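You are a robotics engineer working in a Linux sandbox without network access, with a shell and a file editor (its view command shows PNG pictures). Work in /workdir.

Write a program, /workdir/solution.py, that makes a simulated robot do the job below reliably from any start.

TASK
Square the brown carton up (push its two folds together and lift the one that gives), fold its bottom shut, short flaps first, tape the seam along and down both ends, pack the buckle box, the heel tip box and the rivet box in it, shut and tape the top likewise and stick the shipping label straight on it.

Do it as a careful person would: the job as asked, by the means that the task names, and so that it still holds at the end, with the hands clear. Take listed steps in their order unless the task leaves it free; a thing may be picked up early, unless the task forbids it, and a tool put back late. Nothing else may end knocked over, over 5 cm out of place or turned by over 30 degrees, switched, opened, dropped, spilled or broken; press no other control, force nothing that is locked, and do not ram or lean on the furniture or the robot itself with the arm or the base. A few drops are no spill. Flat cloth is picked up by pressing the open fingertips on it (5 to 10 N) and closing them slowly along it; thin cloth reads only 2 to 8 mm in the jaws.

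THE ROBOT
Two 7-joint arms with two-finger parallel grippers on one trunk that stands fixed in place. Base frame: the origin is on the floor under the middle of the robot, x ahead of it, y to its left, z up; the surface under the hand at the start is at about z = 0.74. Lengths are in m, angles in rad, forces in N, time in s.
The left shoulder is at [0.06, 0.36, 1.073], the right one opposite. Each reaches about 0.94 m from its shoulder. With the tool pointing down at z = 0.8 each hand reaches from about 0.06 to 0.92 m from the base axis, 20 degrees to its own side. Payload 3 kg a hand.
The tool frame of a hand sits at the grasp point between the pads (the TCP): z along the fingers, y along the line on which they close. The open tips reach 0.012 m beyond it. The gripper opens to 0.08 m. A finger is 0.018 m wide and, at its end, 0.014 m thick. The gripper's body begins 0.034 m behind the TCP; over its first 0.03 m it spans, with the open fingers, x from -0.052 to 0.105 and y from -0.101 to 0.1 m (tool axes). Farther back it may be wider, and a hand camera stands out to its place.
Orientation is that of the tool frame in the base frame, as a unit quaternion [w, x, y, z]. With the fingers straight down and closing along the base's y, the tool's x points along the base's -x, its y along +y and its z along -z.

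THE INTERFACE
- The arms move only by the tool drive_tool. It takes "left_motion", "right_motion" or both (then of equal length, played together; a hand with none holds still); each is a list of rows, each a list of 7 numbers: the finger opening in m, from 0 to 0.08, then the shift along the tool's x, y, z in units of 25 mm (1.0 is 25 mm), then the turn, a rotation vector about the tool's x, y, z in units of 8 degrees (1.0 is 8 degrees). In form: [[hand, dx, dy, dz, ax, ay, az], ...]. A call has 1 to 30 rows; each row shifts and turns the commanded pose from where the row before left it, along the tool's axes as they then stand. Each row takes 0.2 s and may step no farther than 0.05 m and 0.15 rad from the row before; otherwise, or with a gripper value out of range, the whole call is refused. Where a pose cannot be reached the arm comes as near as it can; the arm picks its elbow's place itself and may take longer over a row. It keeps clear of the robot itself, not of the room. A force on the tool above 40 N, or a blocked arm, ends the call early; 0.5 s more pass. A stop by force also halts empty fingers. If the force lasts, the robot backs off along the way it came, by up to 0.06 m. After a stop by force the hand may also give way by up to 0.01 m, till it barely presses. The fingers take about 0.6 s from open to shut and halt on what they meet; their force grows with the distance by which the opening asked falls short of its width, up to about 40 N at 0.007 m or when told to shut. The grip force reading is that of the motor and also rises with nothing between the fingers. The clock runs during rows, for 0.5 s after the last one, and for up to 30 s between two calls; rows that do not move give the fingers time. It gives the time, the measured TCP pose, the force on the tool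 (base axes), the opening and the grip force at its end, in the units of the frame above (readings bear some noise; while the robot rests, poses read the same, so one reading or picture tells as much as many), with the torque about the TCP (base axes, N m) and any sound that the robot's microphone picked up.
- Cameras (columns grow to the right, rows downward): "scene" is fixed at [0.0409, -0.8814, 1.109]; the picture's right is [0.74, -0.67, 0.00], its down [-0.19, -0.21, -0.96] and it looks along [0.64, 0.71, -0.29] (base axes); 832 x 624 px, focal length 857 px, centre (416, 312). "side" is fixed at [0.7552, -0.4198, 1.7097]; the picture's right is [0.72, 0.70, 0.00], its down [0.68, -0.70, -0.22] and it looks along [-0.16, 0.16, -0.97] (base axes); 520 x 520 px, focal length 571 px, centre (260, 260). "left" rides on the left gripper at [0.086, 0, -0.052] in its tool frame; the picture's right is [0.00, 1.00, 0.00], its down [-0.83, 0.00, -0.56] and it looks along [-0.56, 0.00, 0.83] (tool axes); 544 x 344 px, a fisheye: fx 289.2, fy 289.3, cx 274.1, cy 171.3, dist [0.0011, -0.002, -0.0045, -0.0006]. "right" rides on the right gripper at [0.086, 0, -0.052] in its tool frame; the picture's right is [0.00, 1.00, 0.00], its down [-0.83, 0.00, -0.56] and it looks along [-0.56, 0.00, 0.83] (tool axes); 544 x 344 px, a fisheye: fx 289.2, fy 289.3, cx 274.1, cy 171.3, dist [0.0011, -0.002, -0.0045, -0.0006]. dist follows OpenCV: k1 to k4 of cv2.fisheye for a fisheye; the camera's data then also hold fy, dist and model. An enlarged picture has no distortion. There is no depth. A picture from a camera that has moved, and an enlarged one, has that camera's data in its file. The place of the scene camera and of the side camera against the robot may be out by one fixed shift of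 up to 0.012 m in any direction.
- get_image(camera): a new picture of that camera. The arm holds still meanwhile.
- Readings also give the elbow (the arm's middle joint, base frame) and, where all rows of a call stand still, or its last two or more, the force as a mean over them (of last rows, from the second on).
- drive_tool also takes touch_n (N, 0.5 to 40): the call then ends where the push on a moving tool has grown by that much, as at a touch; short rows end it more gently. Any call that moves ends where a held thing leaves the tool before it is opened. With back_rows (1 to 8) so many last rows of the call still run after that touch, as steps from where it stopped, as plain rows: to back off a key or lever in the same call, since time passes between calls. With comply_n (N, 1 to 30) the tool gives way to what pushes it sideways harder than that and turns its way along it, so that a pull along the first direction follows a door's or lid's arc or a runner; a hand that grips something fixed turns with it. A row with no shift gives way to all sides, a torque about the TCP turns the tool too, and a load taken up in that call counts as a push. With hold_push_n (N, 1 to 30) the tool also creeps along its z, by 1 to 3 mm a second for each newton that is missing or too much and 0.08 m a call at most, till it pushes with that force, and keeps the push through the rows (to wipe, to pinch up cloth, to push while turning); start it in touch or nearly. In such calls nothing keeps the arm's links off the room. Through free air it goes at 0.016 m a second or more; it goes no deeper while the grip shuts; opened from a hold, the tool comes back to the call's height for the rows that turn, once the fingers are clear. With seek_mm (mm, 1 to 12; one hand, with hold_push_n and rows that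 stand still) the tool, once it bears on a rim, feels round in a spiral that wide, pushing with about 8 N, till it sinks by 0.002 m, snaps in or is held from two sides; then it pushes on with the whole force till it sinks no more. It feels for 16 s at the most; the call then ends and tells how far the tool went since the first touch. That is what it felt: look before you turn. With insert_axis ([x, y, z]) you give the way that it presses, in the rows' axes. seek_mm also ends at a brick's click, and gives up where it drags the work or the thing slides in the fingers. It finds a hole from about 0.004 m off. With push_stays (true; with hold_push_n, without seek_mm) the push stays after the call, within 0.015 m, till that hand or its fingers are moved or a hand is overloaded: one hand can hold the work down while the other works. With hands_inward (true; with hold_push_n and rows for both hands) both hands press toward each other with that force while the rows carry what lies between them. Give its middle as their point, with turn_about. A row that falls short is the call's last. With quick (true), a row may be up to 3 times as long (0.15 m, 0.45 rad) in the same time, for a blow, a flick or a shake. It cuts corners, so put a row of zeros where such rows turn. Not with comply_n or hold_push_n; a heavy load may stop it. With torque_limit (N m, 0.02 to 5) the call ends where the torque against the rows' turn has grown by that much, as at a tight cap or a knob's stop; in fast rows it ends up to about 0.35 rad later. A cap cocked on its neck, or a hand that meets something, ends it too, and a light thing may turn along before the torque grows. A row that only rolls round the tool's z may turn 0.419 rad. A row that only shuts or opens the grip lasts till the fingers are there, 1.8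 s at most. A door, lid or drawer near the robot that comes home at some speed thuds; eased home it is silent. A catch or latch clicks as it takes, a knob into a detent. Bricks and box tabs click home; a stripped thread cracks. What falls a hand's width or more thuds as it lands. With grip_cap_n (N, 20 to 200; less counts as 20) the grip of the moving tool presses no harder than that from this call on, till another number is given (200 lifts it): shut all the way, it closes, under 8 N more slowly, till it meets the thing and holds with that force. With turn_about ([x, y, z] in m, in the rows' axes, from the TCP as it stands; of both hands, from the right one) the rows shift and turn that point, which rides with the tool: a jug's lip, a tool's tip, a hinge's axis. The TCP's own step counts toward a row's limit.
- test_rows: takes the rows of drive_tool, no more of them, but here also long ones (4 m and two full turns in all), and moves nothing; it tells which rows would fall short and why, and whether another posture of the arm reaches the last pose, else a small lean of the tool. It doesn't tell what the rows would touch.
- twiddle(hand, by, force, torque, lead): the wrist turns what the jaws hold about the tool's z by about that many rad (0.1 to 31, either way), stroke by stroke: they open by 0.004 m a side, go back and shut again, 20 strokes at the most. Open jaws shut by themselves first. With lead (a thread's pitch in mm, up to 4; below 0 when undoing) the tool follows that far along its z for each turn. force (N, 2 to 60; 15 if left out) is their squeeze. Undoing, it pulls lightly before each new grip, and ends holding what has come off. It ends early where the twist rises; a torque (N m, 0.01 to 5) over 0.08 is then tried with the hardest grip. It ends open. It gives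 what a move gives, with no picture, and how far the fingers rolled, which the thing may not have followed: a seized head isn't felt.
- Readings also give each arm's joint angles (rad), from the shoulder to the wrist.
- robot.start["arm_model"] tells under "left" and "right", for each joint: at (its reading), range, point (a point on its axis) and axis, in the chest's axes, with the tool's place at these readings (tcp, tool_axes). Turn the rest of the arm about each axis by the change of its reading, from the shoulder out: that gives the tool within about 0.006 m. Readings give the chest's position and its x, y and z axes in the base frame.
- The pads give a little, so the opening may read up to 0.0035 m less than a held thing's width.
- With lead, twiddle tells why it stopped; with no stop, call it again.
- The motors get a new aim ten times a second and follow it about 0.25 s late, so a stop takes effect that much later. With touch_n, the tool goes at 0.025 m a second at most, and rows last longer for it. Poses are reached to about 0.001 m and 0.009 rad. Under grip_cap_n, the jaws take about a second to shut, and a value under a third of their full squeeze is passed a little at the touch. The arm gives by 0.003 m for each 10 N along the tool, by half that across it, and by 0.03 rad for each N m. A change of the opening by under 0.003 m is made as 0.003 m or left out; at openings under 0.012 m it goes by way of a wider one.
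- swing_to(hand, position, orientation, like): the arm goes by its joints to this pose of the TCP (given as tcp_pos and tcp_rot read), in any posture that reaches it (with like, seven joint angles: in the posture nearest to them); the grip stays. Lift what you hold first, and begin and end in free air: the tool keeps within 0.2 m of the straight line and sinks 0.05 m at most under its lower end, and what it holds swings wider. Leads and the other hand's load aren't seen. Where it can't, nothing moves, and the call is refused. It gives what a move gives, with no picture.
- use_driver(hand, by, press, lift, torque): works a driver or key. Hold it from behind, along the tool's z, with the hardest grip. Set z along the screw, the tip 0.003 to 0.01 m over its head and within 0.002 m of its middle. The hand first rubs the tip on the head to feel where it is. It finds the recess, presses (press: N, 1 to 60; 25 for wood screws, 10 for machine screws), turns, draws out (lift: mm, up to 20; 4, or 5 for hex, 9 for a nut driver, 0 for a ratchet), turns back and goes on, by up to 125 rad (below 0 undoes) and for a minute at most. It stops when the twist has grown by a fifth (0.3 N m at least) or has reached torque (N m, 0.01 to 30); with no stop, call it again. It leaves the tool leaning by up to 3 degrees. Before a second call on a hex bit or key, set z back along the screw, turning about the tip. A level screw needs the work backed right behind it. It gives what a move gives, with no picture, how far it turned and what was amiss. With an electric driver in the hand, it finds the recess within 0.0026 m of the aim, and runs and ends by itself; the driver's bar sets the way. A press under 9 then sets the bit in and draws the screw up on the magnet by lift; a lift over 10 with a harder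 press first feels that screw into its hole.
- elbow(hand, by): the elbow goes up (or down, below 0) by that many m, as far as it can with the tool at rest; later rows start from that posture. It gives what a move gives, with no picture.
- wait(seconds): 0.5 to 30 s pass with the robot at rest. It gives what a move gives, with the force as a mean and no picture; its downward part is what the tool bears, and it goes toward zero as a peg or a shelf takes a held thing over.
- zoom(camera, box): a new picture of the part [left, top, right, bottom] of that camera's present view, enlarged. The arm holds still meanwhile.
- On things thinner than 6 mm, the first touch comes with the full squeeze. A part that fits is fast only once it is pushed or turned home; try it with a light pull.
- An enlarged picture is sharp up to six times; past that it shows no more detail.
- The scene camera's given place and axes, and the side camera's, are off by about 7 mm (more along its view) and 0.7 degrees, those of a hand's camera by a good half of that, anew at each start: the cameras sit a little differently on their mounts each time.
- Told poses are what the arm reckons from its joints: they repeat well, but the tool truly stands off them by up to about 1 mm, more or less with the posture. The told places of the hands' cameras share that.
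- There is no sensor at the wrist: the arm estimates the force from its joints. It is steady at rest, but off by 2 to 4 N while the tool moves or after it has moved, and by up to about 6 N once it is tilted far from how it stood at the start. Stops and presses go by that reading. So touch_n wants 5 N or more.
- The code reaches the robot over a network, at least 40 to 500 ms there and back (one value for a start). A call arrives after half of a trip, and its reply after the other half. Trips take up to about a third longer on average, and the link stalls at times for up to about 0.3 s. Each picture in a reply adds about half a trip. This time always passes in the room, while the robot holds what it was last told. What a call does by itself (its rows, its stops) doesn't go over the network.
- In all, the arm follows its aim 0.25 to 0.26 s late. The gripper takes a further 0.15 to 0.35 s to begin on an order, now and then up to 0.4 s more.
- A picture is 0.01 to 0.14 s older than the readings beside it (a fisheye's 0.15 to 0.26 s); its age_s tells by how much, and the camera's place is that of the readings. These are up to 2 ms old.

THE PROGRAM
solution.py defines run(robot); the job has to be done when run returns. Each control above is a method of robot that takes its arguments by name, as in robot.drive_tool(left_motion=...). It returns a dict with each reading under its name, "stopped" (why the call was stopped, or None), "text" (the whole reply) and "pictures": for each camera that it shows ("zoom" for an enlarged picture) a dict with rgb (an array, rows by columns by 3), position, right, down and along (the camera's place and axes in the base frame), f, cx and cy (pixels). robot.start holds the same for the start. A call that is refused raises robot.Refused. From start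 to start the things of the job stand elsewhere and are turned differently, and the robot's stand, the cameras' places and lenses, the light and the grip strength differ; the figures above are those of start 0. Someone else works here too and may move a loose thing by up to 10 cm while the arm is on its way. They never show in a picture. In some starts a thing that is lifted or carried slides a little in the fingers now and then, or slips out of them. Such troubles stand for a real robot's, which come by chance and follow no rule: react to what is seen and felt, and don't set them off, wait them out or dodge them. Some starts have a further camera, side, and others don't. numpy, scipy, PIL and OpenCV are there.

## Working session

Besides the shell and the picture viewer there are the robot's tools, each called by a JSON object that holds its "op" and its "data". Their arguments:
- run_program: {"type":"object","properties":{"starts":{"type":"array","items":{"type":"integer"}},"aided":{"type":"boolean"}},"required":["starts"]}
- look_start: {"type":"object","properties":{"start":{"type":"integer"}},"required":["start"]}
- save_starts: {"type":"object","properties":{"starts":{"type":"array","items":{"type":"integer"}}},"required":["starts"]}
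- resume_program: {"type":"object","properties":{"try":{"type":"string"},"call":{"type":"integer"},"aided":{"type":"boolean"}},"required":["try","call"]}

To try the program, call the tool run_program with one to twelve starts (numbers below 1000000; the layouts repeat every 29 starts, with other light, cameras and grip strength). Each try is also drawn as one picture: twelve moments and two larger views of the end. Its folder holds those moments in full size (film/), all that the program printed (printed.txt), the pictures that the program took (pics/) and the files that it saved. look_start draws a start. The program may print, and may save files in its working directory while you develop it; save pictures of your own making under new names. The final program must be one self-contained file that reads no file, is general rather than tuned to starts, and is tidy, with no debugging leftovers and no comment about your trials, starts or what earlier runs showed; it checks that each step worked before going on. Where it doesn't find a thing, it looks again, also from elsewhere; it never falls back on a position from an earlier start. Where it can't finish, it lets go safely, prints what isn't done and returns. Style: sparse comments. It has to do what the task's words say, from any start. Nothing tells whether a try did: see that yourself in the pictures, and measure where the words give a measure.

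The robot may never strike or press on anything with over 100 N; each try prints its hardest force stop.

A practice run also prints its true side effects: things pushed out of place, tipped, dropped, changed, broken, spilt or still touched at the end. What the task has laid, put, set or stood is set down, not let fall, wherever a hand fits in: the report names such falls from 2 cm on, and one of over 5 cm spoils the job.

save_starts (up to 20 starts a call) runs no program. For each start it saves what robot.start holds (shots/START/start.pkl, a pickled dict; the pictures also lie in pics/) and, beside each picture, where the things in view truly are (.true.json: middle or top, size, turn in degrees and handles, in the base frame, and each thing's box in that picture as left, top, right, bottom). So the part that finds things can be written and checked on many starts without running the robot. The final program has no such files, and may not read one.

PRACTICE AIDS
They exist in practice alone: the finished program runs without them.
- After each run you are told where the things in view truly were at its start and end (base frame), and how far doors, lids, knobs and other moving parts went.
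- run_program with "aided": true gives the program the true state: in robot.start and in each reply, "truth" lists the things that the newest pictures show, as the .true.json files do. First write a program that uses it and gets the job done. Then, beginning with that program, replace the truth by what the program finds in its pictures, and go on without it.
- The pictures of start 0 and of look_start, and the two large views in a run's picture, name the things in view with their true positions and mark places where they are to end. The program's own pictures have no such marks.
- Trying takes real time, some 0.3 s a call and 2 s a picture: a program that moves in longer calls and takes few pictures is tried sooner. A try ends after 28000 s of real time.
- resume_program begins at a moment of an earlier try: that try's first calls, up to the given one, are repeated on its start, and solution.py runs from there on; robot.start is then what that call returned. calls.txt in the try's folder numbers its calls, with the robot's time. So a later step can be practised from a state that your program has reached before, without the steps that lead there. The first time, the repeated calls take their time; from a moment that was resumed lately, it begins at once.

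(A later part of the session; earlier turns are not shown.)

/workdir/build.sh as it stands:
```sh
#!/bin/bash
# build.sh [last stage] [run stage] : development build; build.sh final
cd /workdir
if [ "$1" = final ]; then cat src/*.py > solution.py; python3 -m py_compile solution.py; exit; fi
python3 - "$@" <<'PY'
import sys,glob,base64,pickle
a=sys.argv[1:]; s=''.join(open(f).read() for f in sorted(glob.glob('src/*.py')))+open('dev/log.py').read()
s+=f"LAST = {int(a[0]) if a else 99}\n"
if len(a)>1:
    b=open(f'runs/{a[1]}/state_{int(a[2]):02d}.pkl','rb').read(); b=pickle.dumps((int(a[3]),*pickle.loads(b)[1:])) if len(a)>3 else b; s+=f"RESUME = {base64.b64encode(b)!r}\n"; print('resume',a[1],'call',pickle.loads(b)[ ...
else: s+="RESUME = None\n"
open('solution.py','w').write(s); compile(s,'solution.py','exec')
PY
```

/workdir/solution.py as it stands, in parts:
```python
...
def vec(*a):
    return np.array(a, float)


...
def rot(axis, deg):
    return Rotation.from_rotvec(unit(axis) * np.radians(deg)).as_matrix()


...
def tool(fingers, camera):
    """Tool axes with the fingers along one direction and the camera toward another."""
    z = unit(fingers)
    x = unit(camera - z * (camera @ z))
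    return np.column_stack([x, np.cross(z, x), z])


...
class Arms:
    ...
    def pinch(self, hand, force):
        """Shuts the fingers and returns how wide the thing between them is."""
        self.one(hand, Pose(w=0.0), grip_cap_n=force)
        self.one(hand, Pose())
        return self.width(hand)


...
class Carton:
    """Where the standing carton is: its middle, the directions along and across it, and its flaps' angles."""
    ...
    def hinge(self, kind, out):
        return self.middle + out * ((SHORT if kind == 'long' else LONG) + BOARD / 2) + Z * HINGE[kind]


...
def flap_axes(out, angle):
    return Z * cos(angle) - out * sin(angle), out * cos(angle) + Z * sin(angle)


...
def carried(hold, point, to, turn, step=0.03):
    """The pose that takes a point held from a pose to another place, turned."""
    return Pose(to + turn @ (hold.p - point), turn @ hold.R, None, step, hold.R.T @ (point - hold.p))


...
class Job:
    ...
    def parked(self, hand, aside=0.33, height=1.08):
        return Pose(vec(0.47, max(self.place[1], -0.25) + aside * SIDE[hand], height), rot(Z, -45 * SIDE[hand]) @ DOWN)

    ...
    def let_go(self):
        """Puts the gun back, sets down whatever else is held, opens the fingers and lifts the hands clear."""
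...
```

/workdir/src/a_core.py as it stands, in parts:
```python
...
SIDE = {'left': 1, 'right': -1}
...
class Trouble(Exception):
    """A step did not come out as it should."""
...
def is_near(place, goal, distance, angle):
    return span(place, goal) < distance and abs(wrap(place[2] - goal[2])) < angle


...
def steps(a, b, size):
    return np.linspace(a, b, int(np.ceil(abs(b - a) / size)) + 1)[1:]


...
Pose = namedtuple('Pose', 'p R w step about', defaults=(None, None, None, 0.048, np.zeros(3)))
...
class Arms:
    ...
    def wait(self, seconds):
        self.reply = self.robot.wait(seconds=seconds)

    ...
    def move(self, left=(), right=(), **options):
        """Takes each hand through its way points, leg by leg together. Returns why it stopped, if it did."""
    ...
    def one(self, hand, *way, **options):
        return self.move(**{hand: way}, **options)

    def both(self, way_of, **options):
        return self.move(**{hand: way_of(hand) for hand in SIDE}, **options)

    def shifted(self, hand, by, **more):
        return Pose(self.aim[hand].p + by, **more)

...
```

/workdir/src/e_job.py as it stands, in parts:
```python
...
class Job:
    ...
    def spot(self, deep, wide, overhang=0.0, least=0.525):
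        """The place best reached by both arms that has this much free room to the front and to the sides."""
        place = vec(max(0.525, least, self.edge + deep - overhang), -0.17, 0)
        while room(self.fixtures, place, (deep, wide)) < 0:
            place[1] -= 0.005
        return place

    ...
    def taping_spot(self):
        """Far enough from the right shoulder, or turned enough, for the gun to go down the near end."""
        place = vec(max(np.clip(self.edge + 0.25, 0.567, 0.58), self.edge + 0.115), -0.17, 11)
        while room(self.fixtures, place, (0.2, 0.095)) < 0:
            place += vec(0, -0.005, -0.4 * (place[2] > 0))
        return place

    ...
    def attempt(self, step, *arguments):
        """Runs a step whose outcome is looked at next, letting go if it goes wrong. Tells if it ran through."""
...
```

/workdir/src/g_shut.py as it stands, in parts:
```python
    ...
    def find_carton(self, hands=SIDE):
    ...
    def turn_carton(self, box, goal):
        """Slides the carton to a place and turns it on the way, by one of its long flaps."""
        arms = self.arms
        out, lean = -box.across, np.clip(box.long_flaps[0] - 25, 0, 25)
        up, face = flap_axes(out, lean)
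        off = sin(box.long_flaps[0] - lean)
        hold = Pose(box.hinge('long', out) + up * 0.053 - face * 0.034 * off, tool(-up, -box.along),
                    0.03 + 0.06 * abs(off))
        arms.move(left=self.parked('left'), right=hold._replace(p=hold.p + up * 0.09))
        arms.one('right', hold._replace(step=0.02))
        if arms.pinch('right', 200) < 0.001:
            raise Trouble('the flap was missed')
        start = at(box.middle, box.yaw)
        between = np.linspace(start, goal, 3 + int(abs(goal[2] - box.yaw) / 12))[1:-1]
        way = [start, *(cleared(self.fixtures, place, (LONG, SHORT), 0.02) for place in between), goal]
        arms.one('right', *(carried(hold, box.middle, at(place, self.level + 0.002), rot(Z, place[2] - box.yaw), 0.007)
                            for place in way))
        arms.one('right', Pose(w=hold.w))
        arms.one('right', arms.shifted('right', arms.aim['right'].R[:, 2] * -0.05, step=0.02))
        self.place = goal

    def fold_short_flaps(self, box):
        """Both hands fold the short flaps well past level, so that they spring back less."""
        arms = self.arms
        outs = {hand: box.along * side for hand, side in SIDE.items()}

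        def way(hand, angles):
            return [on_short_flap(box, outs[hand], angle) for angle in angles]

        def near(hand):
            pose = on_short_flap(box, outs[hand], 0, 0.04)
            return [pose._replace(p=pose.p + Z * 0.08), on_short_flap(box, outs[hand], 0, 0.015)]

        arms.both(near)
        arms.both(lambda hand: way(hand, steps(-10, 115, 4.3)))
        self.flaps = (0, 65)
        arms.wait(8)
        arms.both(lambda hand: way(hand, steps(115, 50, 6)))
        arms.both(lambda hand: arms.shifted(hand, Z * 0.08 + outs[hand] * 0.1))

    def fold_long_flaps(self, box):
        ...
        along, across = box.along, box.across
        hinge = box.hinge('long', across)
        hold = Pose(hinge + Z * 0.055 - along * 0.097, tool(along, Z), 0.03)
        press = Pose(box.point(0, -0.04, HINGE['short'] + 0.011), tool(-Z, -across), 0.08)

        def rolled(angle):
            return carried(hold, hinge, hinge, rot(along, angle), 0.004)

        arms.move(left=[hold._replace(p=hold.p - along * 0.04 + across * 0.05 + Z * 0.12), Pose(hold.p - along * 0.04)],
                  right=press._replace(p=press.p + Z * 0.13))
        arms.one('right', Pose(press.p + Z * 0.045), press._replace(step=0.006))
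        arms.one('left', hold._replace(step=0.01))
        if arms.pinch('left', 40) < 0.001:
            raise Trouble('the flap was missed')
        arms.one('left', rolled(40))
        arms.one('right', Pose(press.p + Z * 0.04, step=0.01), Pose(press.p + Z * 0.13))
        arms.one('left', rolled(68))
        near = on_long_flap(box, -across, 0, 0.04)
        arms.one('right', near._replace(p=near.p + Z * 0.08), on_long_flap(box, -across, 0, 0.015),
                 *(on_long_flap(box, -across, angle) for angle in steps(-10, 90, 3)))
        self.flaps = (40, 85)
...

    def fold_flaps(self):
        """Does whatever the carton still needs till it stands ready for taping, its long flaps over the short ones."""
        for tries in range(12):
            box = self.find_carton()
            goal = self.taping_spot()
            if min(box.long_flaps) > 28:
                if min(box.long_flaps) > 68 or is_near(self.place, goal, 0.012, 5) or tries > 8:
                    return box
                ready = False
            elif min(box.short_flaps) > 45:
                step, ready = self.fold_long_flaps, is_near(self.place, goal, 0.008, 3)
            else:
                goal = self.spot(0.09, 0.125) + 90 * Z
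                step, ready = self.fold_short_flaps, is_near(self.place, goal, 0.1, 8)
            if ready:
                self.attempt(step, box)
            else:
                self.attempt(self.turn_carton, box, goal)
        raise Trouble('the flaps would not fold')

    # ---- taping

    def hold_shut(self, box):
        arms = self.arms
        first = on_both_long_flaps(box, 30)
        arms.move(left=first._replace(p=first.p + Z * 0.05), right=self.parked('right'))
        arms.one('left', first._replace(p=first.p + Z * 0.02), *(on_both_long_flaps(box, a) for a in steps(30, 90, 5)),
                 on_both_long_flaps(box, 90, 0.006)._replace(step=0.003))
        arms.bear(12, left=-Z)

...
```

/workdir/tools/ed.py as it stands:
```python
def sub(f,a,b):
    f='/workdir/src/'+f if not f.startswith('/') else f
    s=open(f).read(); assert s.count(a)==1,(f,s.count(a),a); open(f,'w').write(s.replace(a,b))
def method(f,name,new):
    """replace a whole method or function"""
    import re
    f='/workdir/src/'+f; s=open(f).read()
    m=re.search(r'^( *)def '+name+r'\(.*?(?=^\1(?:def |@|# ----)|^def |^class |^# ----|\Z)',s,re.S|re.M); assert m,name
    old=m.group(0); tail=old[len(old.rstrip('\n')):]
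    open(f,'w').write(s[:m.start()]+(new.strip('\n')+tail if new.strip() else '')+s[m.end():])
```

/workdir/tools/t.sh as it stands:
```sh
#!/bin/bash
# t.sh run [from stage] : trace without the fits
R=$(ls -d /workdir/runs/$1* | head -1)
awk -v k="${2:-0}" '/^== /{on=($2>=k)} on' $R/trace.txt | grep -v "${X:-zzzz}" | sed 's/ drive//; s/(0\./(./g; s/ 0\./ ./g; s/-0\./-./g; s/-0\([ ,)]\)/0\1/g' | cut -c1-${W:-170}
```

```bash
cd /workdir; python3 - <<'EOF'
exec(open('tools/ed.py').read())
sub('g_shut.py','np.clip(box.long_flaps[0] - 25, 0, 25)','np.clip(box.long_flaps[0] - 8, 0, 35)')
method('g_shut.py','fold_short_flaps','''
    def push_flaps(self, box, on_flap, axis, deepest):
        """Both hands fold a pair of flaps far in and keep them there a while, so that they spring back less."""
        arms = self.arms

        def way(hand, angles, gap=0.0):
            return [on_flap(box, axis * SIDE[hand], angle, gap) for angle in angles]

        def near(hand):
            pose, = way(hand, [0], 0.04)
            return [pose._replace(p=pose.p + Z * 0.08), *way(hand, [0], 0.015)]

        arms.both(near)
        arms.both(lambda hand: way(hand, steps(-10, deepest, 4.3)))
        arms.wait(8)
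        arms.both(lambda hand: way(hand, steps(deepest, 0.43 * deepest, 6)))
        arms.both(lambda hand: arms.shifted(hand, Z * 0.08 + axis * SIDE[hand] * 0.1))

    def fold_short_flaps(self, box):
        self.push_flaps(box, on_short_flap, box.along, 115)
        self.flaps = (0, 65)

    def refold_long_flaps(self, box):
        self.push_flaps(box, on_long_flap, box.across, 88)
''')
sub('g_shut.py','''        arms.move(left=[hold._replace(p=hold.p - along * 0.04 + across * 0.05 + Z * 0.12), Pose(hold.p - along * 0.04)],
                  right=press._replace(p=press.p + Z * 0.13))
        arms.one('right', Pose(press.p + Z * 0.045), press._replace(step=0.006))
        arms.one('left', hold._replace(step=0.01))
''','''        p, R = rolled(box.long_flaps[1])[:2]
        arms.move(left=[Pose(p - along * 0.04 + across * 0.05 + Z * 0.12, R, hold.w), Pose(p - along * 0.04)],
                  right=press._replace(p=press.p + Z * 0.13))
        arms.one('right', Pose(press.p + Z * 0.045), press._replace(step=0.006))
        arms.one('left', Pose(p, step=0.01))
''')
method('g_shut.py','fold_flaps','''
    def fold_flaps(self):
        """Does whatever the carton still needs till it stands ready for taping, its long flaps over the short ones."""
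        for _ in range(14):
            box = self.find_carton()
            goal = self.taping_spot()
            if min(box.long_flaps) > 68:
                return box
            if max(box.long_flaps) > 30 and min(box.short_flaps) > 60:
                step, ready = self.refold_long_flaps, is_near(self.place, goal, 0.012, 5)
                if ready and min(box.long_flaps) > max(28, max(box.long_flaps) - 17):
                    return box
            elif min(box.short_flaps) > 45:
                step, ready = self.fold_long_flaps, is_near(self.place, goal, 0.008, 3)
            else:
                goal = self.spot(0.09, 0.125) + 90 * Z
                step, ready = self.fold_short_flaps, is_near(self.place, goal, 0.1, 8)
            if ready:
                self.attempt(step, box)
            else:
                self.attempt(self.turn_carton, box, goal)
        raise Trouble('the flaps would not fold')
''')
EOF
cd runs; grep -h 'fit fit_carton' 07[5-9]_*/trace.txt 081*/trace.txt | sed 's/[()]//g' | awk '$NF>="m0.6"{ l=($7<$9?$7:$9); L=($7>$9?$7:$9); s=($8<$10?$8:$10); if (L>25 && l<68) printf "%d/%d/%d ", $7,$9,s }'; cd ..; awk 'length>120' src/*.py
```

```text
46/38/81 46/38/82 47/38/80 47/38/82 47/38/79 47/38/80 47/38/78 47/38/78 52/52/85 44/38/78 44/38/78 46/38/77 46/38/80 47/39/79 48/39/79 48/40/75 48/40/74 48/39/75 48/39/74 47/39/71 48/39/73 46/38/78 46/38/79 48/38/79 48/38/80 52/52/84 47/38/77 47/38/76 47/38/77 47/38/78 45/38/77 45/38/79 46/38/78 46/38/78 46/38/76 47/38/77 45/38/72 45/38/75 47/38/77 47/38/78 47/38/77 47/38/76 46/38/76 46/38/75 46/38/78 46/38/78 46/38/78 46/38/78 46/38/78 46/38/78 47/38/72 47/38/74 47/38/75 46/38/75 46/38/80 46/38/82 46/38/80 46/38/81 47/38/79 47/38/80 52/52/85 52/52/84 52/52/85 52/52/85 52/52/84 46/39/82 47/39/82 52/53/83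 52/53/84 46/38/75 46/38/76 46/38/75 46/38/75 46/38/84 46/39/85 49/38/84 49/38/84 46/38/77 45/38/78 47/38/80 47/38/76 47/38/77 47/38/77 46/38/82 46/37/78 46/38/77 46/38/77 47/39/77 47/39/77 45/38/75 46/38/73 52/52/83 52/53/84 46/38/76 46/38/74 46/38/79 46/38/81 52/51/84 48/38/80 48/38/79 47/38/76 47/38/78 47/38/79 45/38/80 45/38/79 46/39/83 46/39/81 48/38/79 48/38/80 49/38/81 49/38/83 47/38/83 47/38/83 
```

```bash
cd /workdir; python3 - <<'EOF'
exec(open('tools/ed.py').read())
method('g_shut.py','fold_flaps','''
    def fold_flaps(self):
        """Does whatever the carton still needs till it stands ready for taping, its long flaps over the short ones."""
        for tries in range(14):
            box = self.find_carton()
            goal, (least, most) = self.taping_spot(), sorted(box.long_flaps)
            if least > 68:
                return box
            if least < 28 and min(box.short_flaps) < 45:
                goal = self.spot(0.09, 0.125) + 90 * Z
                step, ready = self.fold_short_flaps, is_near(self.place, goal, 0.1, 8)
            elif most < 30:
                step, ready = self.fold_long_flaps, is_near(self.place, goal, 0.008, 3)
            else:
                step, ready = self.refold_long_flaps, is_near(self.place, goal, 0.012, 5) or tries > 10
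                if ready and least > max(28, most - 17):
                    return box
            if ready:
                self.attempt(step, box)
            else:
                self.attempt(self.turn_carton, box, goal)
        raise Trouble('the flaps would not fold')
''')
EOF
cat > dev/e88.py <<'EOF'
_ts = Job.tape_shut
def tape_shut(self):
    spot = self.taping_spot()
    self.hold_shut(self.fold_flaps()); self.arms.wait(25); self.let_go()
    for off in ((-0.025, -0.04, -8), (0.03, -0.07, 25), (0, 0, 0)):
        self.taping_spot = lambda: spot + off
        box = self.fold_flaps()
    box.long_flaps = vec(15, 50); self.turn_carton(box, spot)
    del self.taping_spot
    self.hold_shut(self.fold_flaps())
Job.tape_shut = tape_shut
EOF
./build.sh 4 081_start104 4; cat dev/e88.py >> solution.py
```

```text
resume 081_start104 call 115
```

{"op": "resume_program", "data": {"try": "081_start104", "call": 115, "aided": true}}

```text
start 104: the program ran to its end; ended at 345 s after 58 calls; force stops 0; side effects: none; picture: runs/088_start104/film.png
truly, at the start (base frame, m): brown carton middle [0.601, -0.119, 0.742], turned -70.0 degrees; buckle box middle [0.641, 0.25, 0.766], turned -12.0 degrees; brown carton inside top [0.561, -0.133, 0.818], turned -70.0 degrees; heel tip box middle [0.623, 0.164, 0.767], turned -12.0 degrees; rivet box middle [0.606, 0.082, 0.764], turned -12.0 degrees; shipping label middle [0.773, 0.08, 0.815], turned -87.0 degrees; order board middle [0.614, 0.169, 0.744], turned -102.0 degrees; brown carton back bottom flap middle [0.571, -0.289, 0.751], turned to 0.0 degrees (shut 90.0, open 0.0); brown carton back wall middle [0.652, -0.26, 0.751], turned to 178.0 degrees (shut 90.0, open 0.0); brown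 carton right bottom flap middle [0.585, -0.316, 0.744], turned to -0.0 degrees (shut 90.0, open 0.0); brown carton right wall middle [0.662, -0.288, 0.744], turned to 2.0 degrees (shut 90.0, open 0.0); brown carton back top flap middle [0.733, -0.23, 0.751], turned to 0.0 degrees (shut 90.0, open 0.0); brown carton front bottom flap middle [0.52, -0.148, 0.742], turned to 0.0 degrees (shut 90.0, open 0.0); brown carton right top flap middle [0.74, -0.26, 0.744], turned to -0.0 degrees (shut 90.0, open 0.0); brown carton left bottom flap middle [0.513, -0.119, 0.748], turned to 0.0 degrees (shut 90.0, open 0.0); brown carton left wall middle [0.59, -0.091, 0.748], turned to 2.0 degrees (shut 90.0, open 0.0)
truly, at the end (base frame, m): brown carton middle [0.593, -0.243, 0.864], turned 11.0 degrees; buckle box middle [0.641, 0.25, 0.766], turned -12.0 degrees; brown carton inside top [0.578, -0.167, 0.906], turned 11.0 degrees; heel tip box middle [0.623, 0.164, 0.767], turned -12.0 degrees; rivet box middle [0.606, 0.082, 0.764], turned -12.0 degrees; shipping label middle [0.773, 0.08, 0.815], turned -87.0 degrees; brown carton front bottom flap middle [0.587, -0.213, 0.936], turned to 52.2 degrees (shut 90.0, open 0.0); brown carton left bottom flap middle [0.511, -0.181, 0.91], turned to 87.2 degrees (shut 90.0, open 0.0); brown carton right bottom flap middle [0.646, -0.154, 0.91], turned to 87.2 degrees (shut 90.0, open 0.0); brown carton back bottom flap middle [0.57, -0.121, 0.936], turned to 51.4 degrees (shut 90.0, open 0.0); brown carton left wall middle [0.474, -0.188, 0.864], turned to 89.8 degrees (shut 90.0, open 0.0); brown carton right wall middle [0.683, -0.146, 0.864], turned to 89.8 degrees (shut 90.0, open 0.0); brown carton back wall middle [0.564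, -0.092, 0.864], turned to 90.2 degrees (shut 90.0, open 0.0); brown carton front top flap middle [0.593, -0.243, 0.778], turned to -0.3 degrees (shut 90.0, open 0.0); brown carton left top flap middle [0.474, -0.188, 0.782], turned to 0.0 degrees (shut 90.0, open 0.0); brown carton right top flap middle [0.683, -0.147, 0.782], turned to -0.0 degrees (shut 90.0, open 0.0)
truly, parts that move: brown carton back bottom flap turns from 90 (shut) to 0 (open) degrees: 0 at the start, 0 to 90.3 on the way, 51.4 at the end; brown carton back wall turns from 90 (shut) to 0 (open) degrees: 178 at the start, 90.2 to 178 on the way, 90.2 at the end; brown carton right bottom flap turns from 90 (shut) to 0 (open) degrees: -0 at the start, -0 to 90 on the way, 87.2 at the end; brown carton right wall turns from 90 (shut) to 0 (open) degrees: 2 at the start, 2 to 89.8 on the way, 89.8 at the end; brown carton back top flap turns from 90 (shut) to 0 (open) degrees: 0 at the start, 0 to 1.9 on the way, 0.5 at the end; brown carton front bottom flap turns from 90 (shut) to 0 (open) degrees: 0 at the start, 0 to 90.2 on the way, 52.2 at the end; brown carton right top flap turns from 90 (shut) to 0 (open) degrees: -0 at the start, -0 to -0 on the way, -0 at the end; brown carton left bottom flap turns from 90 (shut) to 0 (open) degrees: 0 at the start, 0 to 90 on the way, 87.2 at the end
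FAILED 4 tape_shut: Trouble('the flap was missed') at tape_shut:1949 turn_carton:1562
```

```bash
cd /workdir; X='rise:\|release:\|find_handle:\|pick:\|find:\|fit f[ie]nd\|fit pick\|bear\|raise_el\|row 1\[' W=300 tools/t.sh 088_start104 4 | sed 's/ T:[^ ]*//; s/ t90//' | awk '/find_carton/{next} {print}' | cut -c1-120 | tail -42
```

```text
== 4 tape_shut after call 115
   fit fit_carton (.5828 -.1699) (11.4 89.4 45.9 80.9 38.7 81.0) m0.94
119 244s hold_shut:1655 L(.523 -.182 1.028) F(-1 0 -1) w79.9 R(.470 -.500 1.079) F(0 1 0) w79.9 C(.597 -.245 .864) y11 w
120 248s hold_shut:1656 L(.524 -.182 .926) F(1 0 10) w33.3 C(.599 -.250 .864) y12 w90 B:90,90,90,90
122 274s tape_shut:1945 wait L(.524 -.182 .926) F(0 0 12) w33.3 R(.470 -.500 1.079) F(-1 0 0) w79.9 C(.599 -.250 .864) y
   fit fit_carton (.5834 -.1737) (11.7 89.5 52.5 83.7 51.6 84.5) m0.91
129 286s turn_carton:1559 L(.469 .156 1.080) F(-2 0 -2) w79.9 R(.580 -.160 1.023) F(-3 -1 0) w48.1 C(.598 -.249 .864) y1
130 287s turn_carton:1560 R(.590 -.211 .950) F(-2 0 3) w47.9 C(.598 -.248 .864) y12 w90 B:88,89,52,73
131 289s turn_carton:1561 R(.590 -.210 .955) F(-5 -3 13) w4.0 C(.598 -.245 .864) y12 w90 B:87,88,40,57
132 289s turn_carton:1561 R(.590 -.210 .955) F(-5 -2 13) w3.8 C(.598 -.245 .864) y12 w90 B:87,88,40,57
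133 292s turn_carton:1566 R(.558 -.246 .956) F(2 2 13) w3.4 C(.560 -.279 .864) y4 w90 B:87,88,37,56
134 294s turn_carton:1568 R(.558 -.245 .957) F(-2 0 2) w47.9 C(.560 -.278 .864) y4 w90 B:87,88,42,55
135 295s turn_carton:1569 R(.555 -.218 .993) F(-2 -1 1) w47.9 C(.559 -.276 .864) y3 w90 B:87,87,42,50
   fit fit_carton (.5557 -.1999) (3.6 89.3 43.0 82.6 50.4 80.0) m0.92
   fit fit_carton (.5555 -.2007) (3.7 89.4 42.9 83.3 50.2 80.9) m0.90
144 306s turn_carton:1559 L(.469 .129 1.081) F(-1 0 -2) w79.9 R(.554 -.191 1.027) F(-1 0 1) w38.7 C(.559 -.276 .864) y3 
145 307s turn_carton:1560 R(.558 -.242 .953) F(-1 2 2) w38.7 C(.559 -.277 .864) y3 w90 B:87,88,42,57
146 308s turn_carton:1561 R(.557 -.243 .956) F(-2 -1 8) w3.2 C(.559 -.275 .864) y3 w90 B:87,88,36,58
147 309s turn_carton:1561 R(.557 -.242 .956) F(-4 -2 8) w3.2 C(.559 -.275 .864) y3 w90 B:87,88,36,58
148 313s turn_carton:1566 R(.634 -.274 .956) F(-3 0 5) w3.2 C(.652 -.300 .864) y36 w90 B:87,88,36,57
149 314s turn_carton:1568 R(.633 -.274 .955) F(-2 0 3) w38.3 C(.652 -.300 .864) y36 w90 B:87,88,42,57
150 315s turn_carton:1569 R(.618 -.250 .996) F(-2 0 1) w38.3 C(.652 -.300 .864) y36 w90 B:87,87,42,51
   fit fit_carton (.6077 -.2380) (36.0 89.5 42.7 78.0 50.4 81.0) m0.94
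   fit fit_carton (.6074 -.2385) (36.0 89.4 42.6 78.6 50.0 84.1) m0.94
159 325s turn_carton:1559 L(.470 .091 1.080) F(0 0 1) w79.9 R(.602 -.232 1.027) F(-3 0 2) w38.7 C(.652 -.300 .864) y36 w
160 326s turn_carton:1560 R(.632 -.272 .953) F(-3 0 2) w38.7 C(.652 -.300 .864) y36 w90 B:87,88,42,56
161 328s turn_carton:1561 R(.632 -.272 .956) F(-2 1 7) w3.2 C(.651 -.298 .864) y36 w90 B:87,88,36,56
162 328s turn_carton:1561 R(.632 -.272 .956) F(-2 1 7) w3.2 C(.651 -.298 .864) y36 w90 B:87,88,36,56
163 332s turn_carton:1566 R(.587 -.210 .956) F(0 -1 3) w3.2 C(.593 -.241 .864) y11 w90 B:87,88,35,56
164 333s turn_carton:1568 R(.587 -.211 .955) F(-2 1 1) w38.3 C(.593 -.243 .864) y11 w90 B:87,88,42,56
165 334s turn_carton:1569 R(.582 -.183 .996) F(-3 -2 -1) w38.3 C(.593 -.243 .864) y11 w90 B:87,87,42,51
   fit fit_carton (.5793 -.1682) (11.2 89.4 42.7 83.5 51.6 80.3) m0.93
170 341s turn_carton:1559 L(.470 .161 1.080) F(-1 1 -1) w79.9 R(.589 -.222 1.053) F(-1 0 -1) w38.9 C(.593 -.243 .864) y1
171 343s turn_carton:1560 R(.591 -.232 .964) F(-1 -1 1) w38.9 C(.593 -.243 .864) y11 w90 B:87,87,52,51
172 344s turn_carton:1561 R(.591 -.232 .964) F(0 -1 1) w0.0 C(.593 -.243 .864) y11 w90 B:87,87,52,51
173 345s turn_carton:1561 R(.591 -.232 .964) F(0 -1 1) w0.0 C(.593 -.243 .864) y11 w90 B:87,87,52,51
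PRINT FAILED 4 tape_shut: Trouble('the flap was missed') at tape_shut:1949 turn_carton:1562
== end after call 173
```

```bash
cd /workdir; cat > dev/e89.py <<'EOF'
def tape_shut(self):
    box = self.fold_flaps()
    self.turn_carton(box, self.taping_spot())
    box = self.find_carton(); out = -box.across
    hold = self.arms.aim['right']
    real = Carton(vec(*self.place, 90, box.long_flaps[0], 85, 40, 85), self.level)
    up, face = flap_axes(out, 35)
    p = Pose(box.hinge('long', out) + up * 0.053, tool(-up, -box.along), 0.04); h = box.hinge('long', out)
    self.arms.move(left=self.parked('left'), right=p._replace(p=p.p + up * 0.09)); self.arms.one('right', p._replace(step=0.02)); self.arms.pinch('right', 200)
    self.arms.one('right', carried(p, h, h, rot(box.along, 50), 0.005)); self.arms.wait(5); self.arms.one('right', carried(p, h, h, rot(box.along, 25), 0.005)); self.let_go()
    self.hold_shut(self.fold_flaps())
Job.tape_shut = tape_shut
EOF
./build.sh 4 081_start104 4; cat dev/e89.py >> solution.py
```

```text
resume 081_start104 call 115
```

{"op": "resume_program", "data": {"try": "081_start104", "call": 115, "aided": true}}

```text
start 104: the program ran to its end; ended at 314 s after 39 calls; force stops 0; side effects: ct carton back bottom is still touched; ct carton front bottom is still touched; picture: runs/089_start104/film.png
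truly, at the start (base frame, m): brown carton middle [0.601, -0.119, 0.742], turned -70.0 degrees; buckle box middle [0.641, 0.25, 0.766], turned -12.0 degrees; brown carton inside top [0.561, -0.133, 0.818], turned -70.0 degrees; heel tip box middle [0.623, 0.164, 0.767], turned -12.0 degrees; rivet box middle [0.606, 0.082, 0.764], turned -12.0 degrees; shipping label middle [0.773, 0.08, 0.815], turned -87.0 degrees; order board middle [0.614, 0.169, 0.744], turned -102.0 degrees; brown carton back bottom flap middle [0.571, -0.289, 0.751], turned to 0.0 degrees (shut 90.0, open 0.0); brown carton back wall middle [0.652, -0.26, 0.751], turned to 178.0 degrees (shut 90.0, open 0.0); brown carton right bottom flap middle [0.585, -0.316, 0.744], turned to -0.0 degrees (shut 90.0, open 0.0); brown carton right wall middle [0.662, -0.288, 0.744], turned to 2.0 degrees (shut 90.0, open 0.0); brown carton back top flap middle [0.733, -0.23, 0.751], turned to 0.0 degrees (shut 90.0, open 0.0); brown carton front bottom flap middle [0.52, -0.148, 0.742], turned to 0.0 degrees (shut 90.0, open 0.0); brown carton right top flap middle [0.74, -0.26, 0.744], turned to -0.0 degrees (shut 90.0, open 0.0); brown carton left bottom flap middle [0.513, -0.119, 0.748], turned to 0.0 degrees (shut 90.0, open 0.0); brown carton left wall middle [0.59, -0.091, 0.748], turned to 2.0 degrees (shut 90.0, open 0.0)
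truly, at the end (base frame, m): brown carton middle [0.592, -0.233, 0.864], turned 11.0 degrees; buckle box middle [0.641, 0.25, 0.766], turned -12.0 degrees; brown carton inside top [0.577, -0.158, 0.906], turned 11.0 degrees; heel tip box middle [0.623, 0.164, 0.767], turned -12.0 degrees; rivet box middle [0.606, 0.082, 0.764], turned -12.0 degrees; shipping label middle [0.773, 0.08, 0.815], turned -87.0 degrees; brown carton left bottom flap middle [0.51, -0.171, 0.908], turned to 90.0 degrees (shut 90.0, open 0.0); brown carton front bottom flap middle [0.584, -0.195, 0.912], turned to 90.3 degrees (shut 90.0, open 0.0); brown carton back bottom flap middle [0.571, -0.119, 0.912], turned to 90.3 degrees (shut 90.0, open 0.0); brown carton left wall middle [0.473, -0.178, 0.864], turned to 89.4 degrees (shut 90.0, open 0.0); brown carton back wall middle [0.564, -0.082, 0.864], turned to 90.6 degrees (shut 90.0, open 0.0); brown carton right bottom flap middle [0.645, -0.144, 0.908], turned to 90.0 degrees (shut 90.0, open 0.0); brown carton left top flap middle [0.473, -0.178, 0.782], turned to 0.0 degrees (shut 90.0, open 0.0); brown carton front top flap middle [0.592, -0.232, 0.778], turned to 1.5 degrees (shut 90.0, open 0.0); brown carton back top flap middle [0.564, -0.083, 0.778], turned to 1.3 degrees (shut 90.0, open 0.0); brown carton right top flap middle [0.683, -0.137, 0.782], turned to -0.0 degrees (shut 90.0, open 0.0)
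truly, parts that move: brown carton back bottom flap turns from 90 (shut) to 0 (open) degrees: 0 at the start, 0 to 90.3 on the way, 90.3 at the end; brown carton back wall turns from 90 (shut) to 0 (open) degrees: 178 at the start, 90.2 to 178 on the way, 90.6 at the end; brown carton right bottom flap turns from 90 (shut) to 0 (open) degrees: -0 at the start, -0 to 90 on the way, 90 at the end; brown carton right wall turns from 90 (shut) to 0 (open) degrees: 2 at the start, 2 to 2 on the way, 2 at the end; brown carton back top flap turns from 90 (shut) to 0 (open) degrees: 0 at the start, 0 to 1.5 on the way, 1.3 at the end; brown carton front bottom flap turns from 90 (shut) to 0 (open) degrees: 0 at the start, -14.2 to 90.3 on the way, 90.3 at the end; brown carton right top flap turns from 90 (shut) to 0 (open) degrees: -0 at the start, -0 to -0 on the way, -0 at the end; brown carton left bottom flap turns from 90 (shut) to 0 (open) degrees: 0 at the start, 0 to 90 on the way, 90 at the end
```

```bash
cd /workdir; X='rise:\|release:\|find_handle:\|pick:\|find:\|fit f[ie]nd\|fit pick\|bear\|raise_el\|row 1\[' W=300 tools/t.sh 089_start104 4 | sed 's/ T:[^ ]*//; s/ t90//; s/ L([^)]*) F([^)]*) w[0-9.]* R/ R/' | awk '/find_carton/{next} {print}' | cut -c1-120 | tail -32
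```

```text
== 4 tape_shut after call 115
   fit fit_carton (.5828 -.1699) (11.4 89.3 45.9 80.7 38.7 81.2) m0.94
119 244s turn_carton:1559 R(.581 -.160 1.026) F(-2 1 1) w41.0 C(.597 -.245 .864) y11 w89 B:87,86,46,38
120 246s turn_carton:1560 R(.591 -.210 .953) F(-3 2 5) w40.9 C(.598 -.244 .864) y11 w90 B:87,88,46,56
121 247s turn_carton:1561 R(.591 -.211 .955) F(-4 0 10) w3.4 C(.598 -.243 .864) y11 w90 B:87,88,37,57
122 248s turn_carton:1561 R(.591 -.211 .955) F(-4 0 10) w3.4 C(.598 -.243 .864) y11 w90 B:87,88,37,57
123 249s turn_carton:1566 R(.588 -.211 .956) F(0 -1 9) w3.4 C(.595 -.243 .864) y11 w90 B:87,88,36,57
124 251s turn_carton:1568 R(.588 -.211 .957) F(0 0 3) w41.2 C(.595 -.243 .864) y11 w90 B:87,88,36,55
125 253s turn_carton:1569 R(.582 -.181 .995) F(-2 -1 1) w41.2 C(.595 -.244 .864) y11 w90 B:86,86,36,38
   fit fit_carton (.5806 -.1693) (11.2 89.6 37.1 81.2 38.5 79.7) m0.94
130 261s tape_shut:1950 R(.579 -.165 1.029) F(-2 0 0) w40.0 C(.595 -.244 .864) y11 w90 B:86,86,36,38
131 262s tape_shut:1950 R(.590 -.215 .957) F(-2 2 6) w40.0 C(.595 -.244 .864) y11 w90 B:87,88,36,56
132 263s tape_shut:1950 R(.590 -.215 .956) F(0 1 4) w3.2 C(.595 -.246 .864) y11 w90 B:87,88,35,56
133 264s tape_shut:1950 R(.590 -.215 .956) F(0 1 5) w3.2 C(.595 -.246 .864) y11 w90 B:87,88,35,56
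134 267s tape_shut:1951 R(.599 -.259 .964) F(-1 0 5) w3.2 C(.595 -.244 .864) y12 t89 w90 B:85,86,-14,37
135 272s tape_shut:1951 wait R(.599 -.259 .964) F(-1 0 4) w3.2 C(.595 -.244 .864) y12 t89 w90 B:85,86,-14,37
136 274s tape_shut:1951 R(.593 -.236 .965) F(-2 -1 4) w3.2 C(.595 -.245 .864) y11 w90 B:85,86,10,37
137 275s let_go:1248 R(.593 -.236 .965) F(-1 -1 1) w3.2 C(.595 -.245 .864) y11 w90 B:85,86,10,37 STOP row 2 (right hand)
   fit fit_carton (.5807 -.1703) (11.2 89.3 10.0 78.7 37.1 80.3) m0.93
144 285s push_flaps:1583 R(.602 -.276 .976) F(0 -1 0) w40.0 C(.595 -.245 .864) y11 w90 B:85,86,10,37
145 291s push_flaps:1584 R(.588 -.200 .933) F(-3 -5 7) w40.0 C(.592 -.235 .864) y11 w89 B:89,90,82,86
146 299s push_flaps:1585 wait R(.588 -.200 .933) F(-3 -4 6) w40.0 C(.592 -.234 .864) y11 w89 B:89,90,83,86
147 302s push_flaps:1586 R(.592 -.224 .965) F(-1 0 -1) w40.0 C(.592 -.233 .864) y11 w89 B:87,88,47,50
148 303s push_flaps:1587 R(.612 -.322 1.044) F(0 -1 1) w40.0 C(.592 -.233 .864) y11 w89 B:87,88,47,50
   fit fit_carton (.5781 -.1591) (11.5 88.9 47.3 79.5 50.5 80.0) m0.92
152 310s hold_shut:1655 R(.471 -.487 1.082) F(-2 1 1) w79.9 C(.592 -.233 .864) y11 w89 B:87,88,47,50
153 313s hold_shut:1656 L(.520 -.171 .926) F(-2 0 10) w34.4 C(.592 -.233 .864) y11 w89 B:90,90,90,90
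== 5 turn_over after call 154
== end after call 154
```

```bash
cd /workdir; ls; cat build.sh; wc -l src/*.py; awk 'length>120' src/*.py; ls runs 2>/dev/null | tail -5
```

```text
__pycache__
build.sh
dev
pics
runs
shots
solution.py
src
start0
tools
v
#!/bin/bash
# build.sh [last stage] [run stage] : development build; build.sh final
cd /workdir
if [ "$1" = final ]; then cat src/*.py > solution.py; python3 -m py_compile solution.py; exit; fi
python3 - "$@" <<'PY'
import sys,glob,base64,pickle
a=sys.argv[1:]; s=''.join(open(f).read() for f in sorted(glob.glob('src/*.py')))+open('dev/log.py').read()
s+=f"LAST = {int(a[0]) if a else 99}\n"
if len(a)>1:
    b=open(f'runs/{a[1]}/state_{int(a[2]):02d}.pkl','rb').read(); b=pickle.dumps((int(a[3]),*pickle.loads(b)[1:])) if len(a)>3 else b; s+=f"RESUME = {base64.b64encode(b)!r}\n"; print('resume',a[1],'call',pickle.loads(b)[1])
else: s+="RESUME = None\n"
open('solution.py','w').write(s); compile(s,'solution.py','exec')
PY
  300 src/a_core.py
  236 src/b_sight.py
  224 src/c_things.py
   81 src/d_poses.py
  127 src/d_tape.py
  289 src/e_job.py
  271 src/f_square.py
  167 src/g_shut.py
  155 src/h_pack.py
 1850 total
085_start35
086_start106
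087_start104
088_start104
089_start104
```

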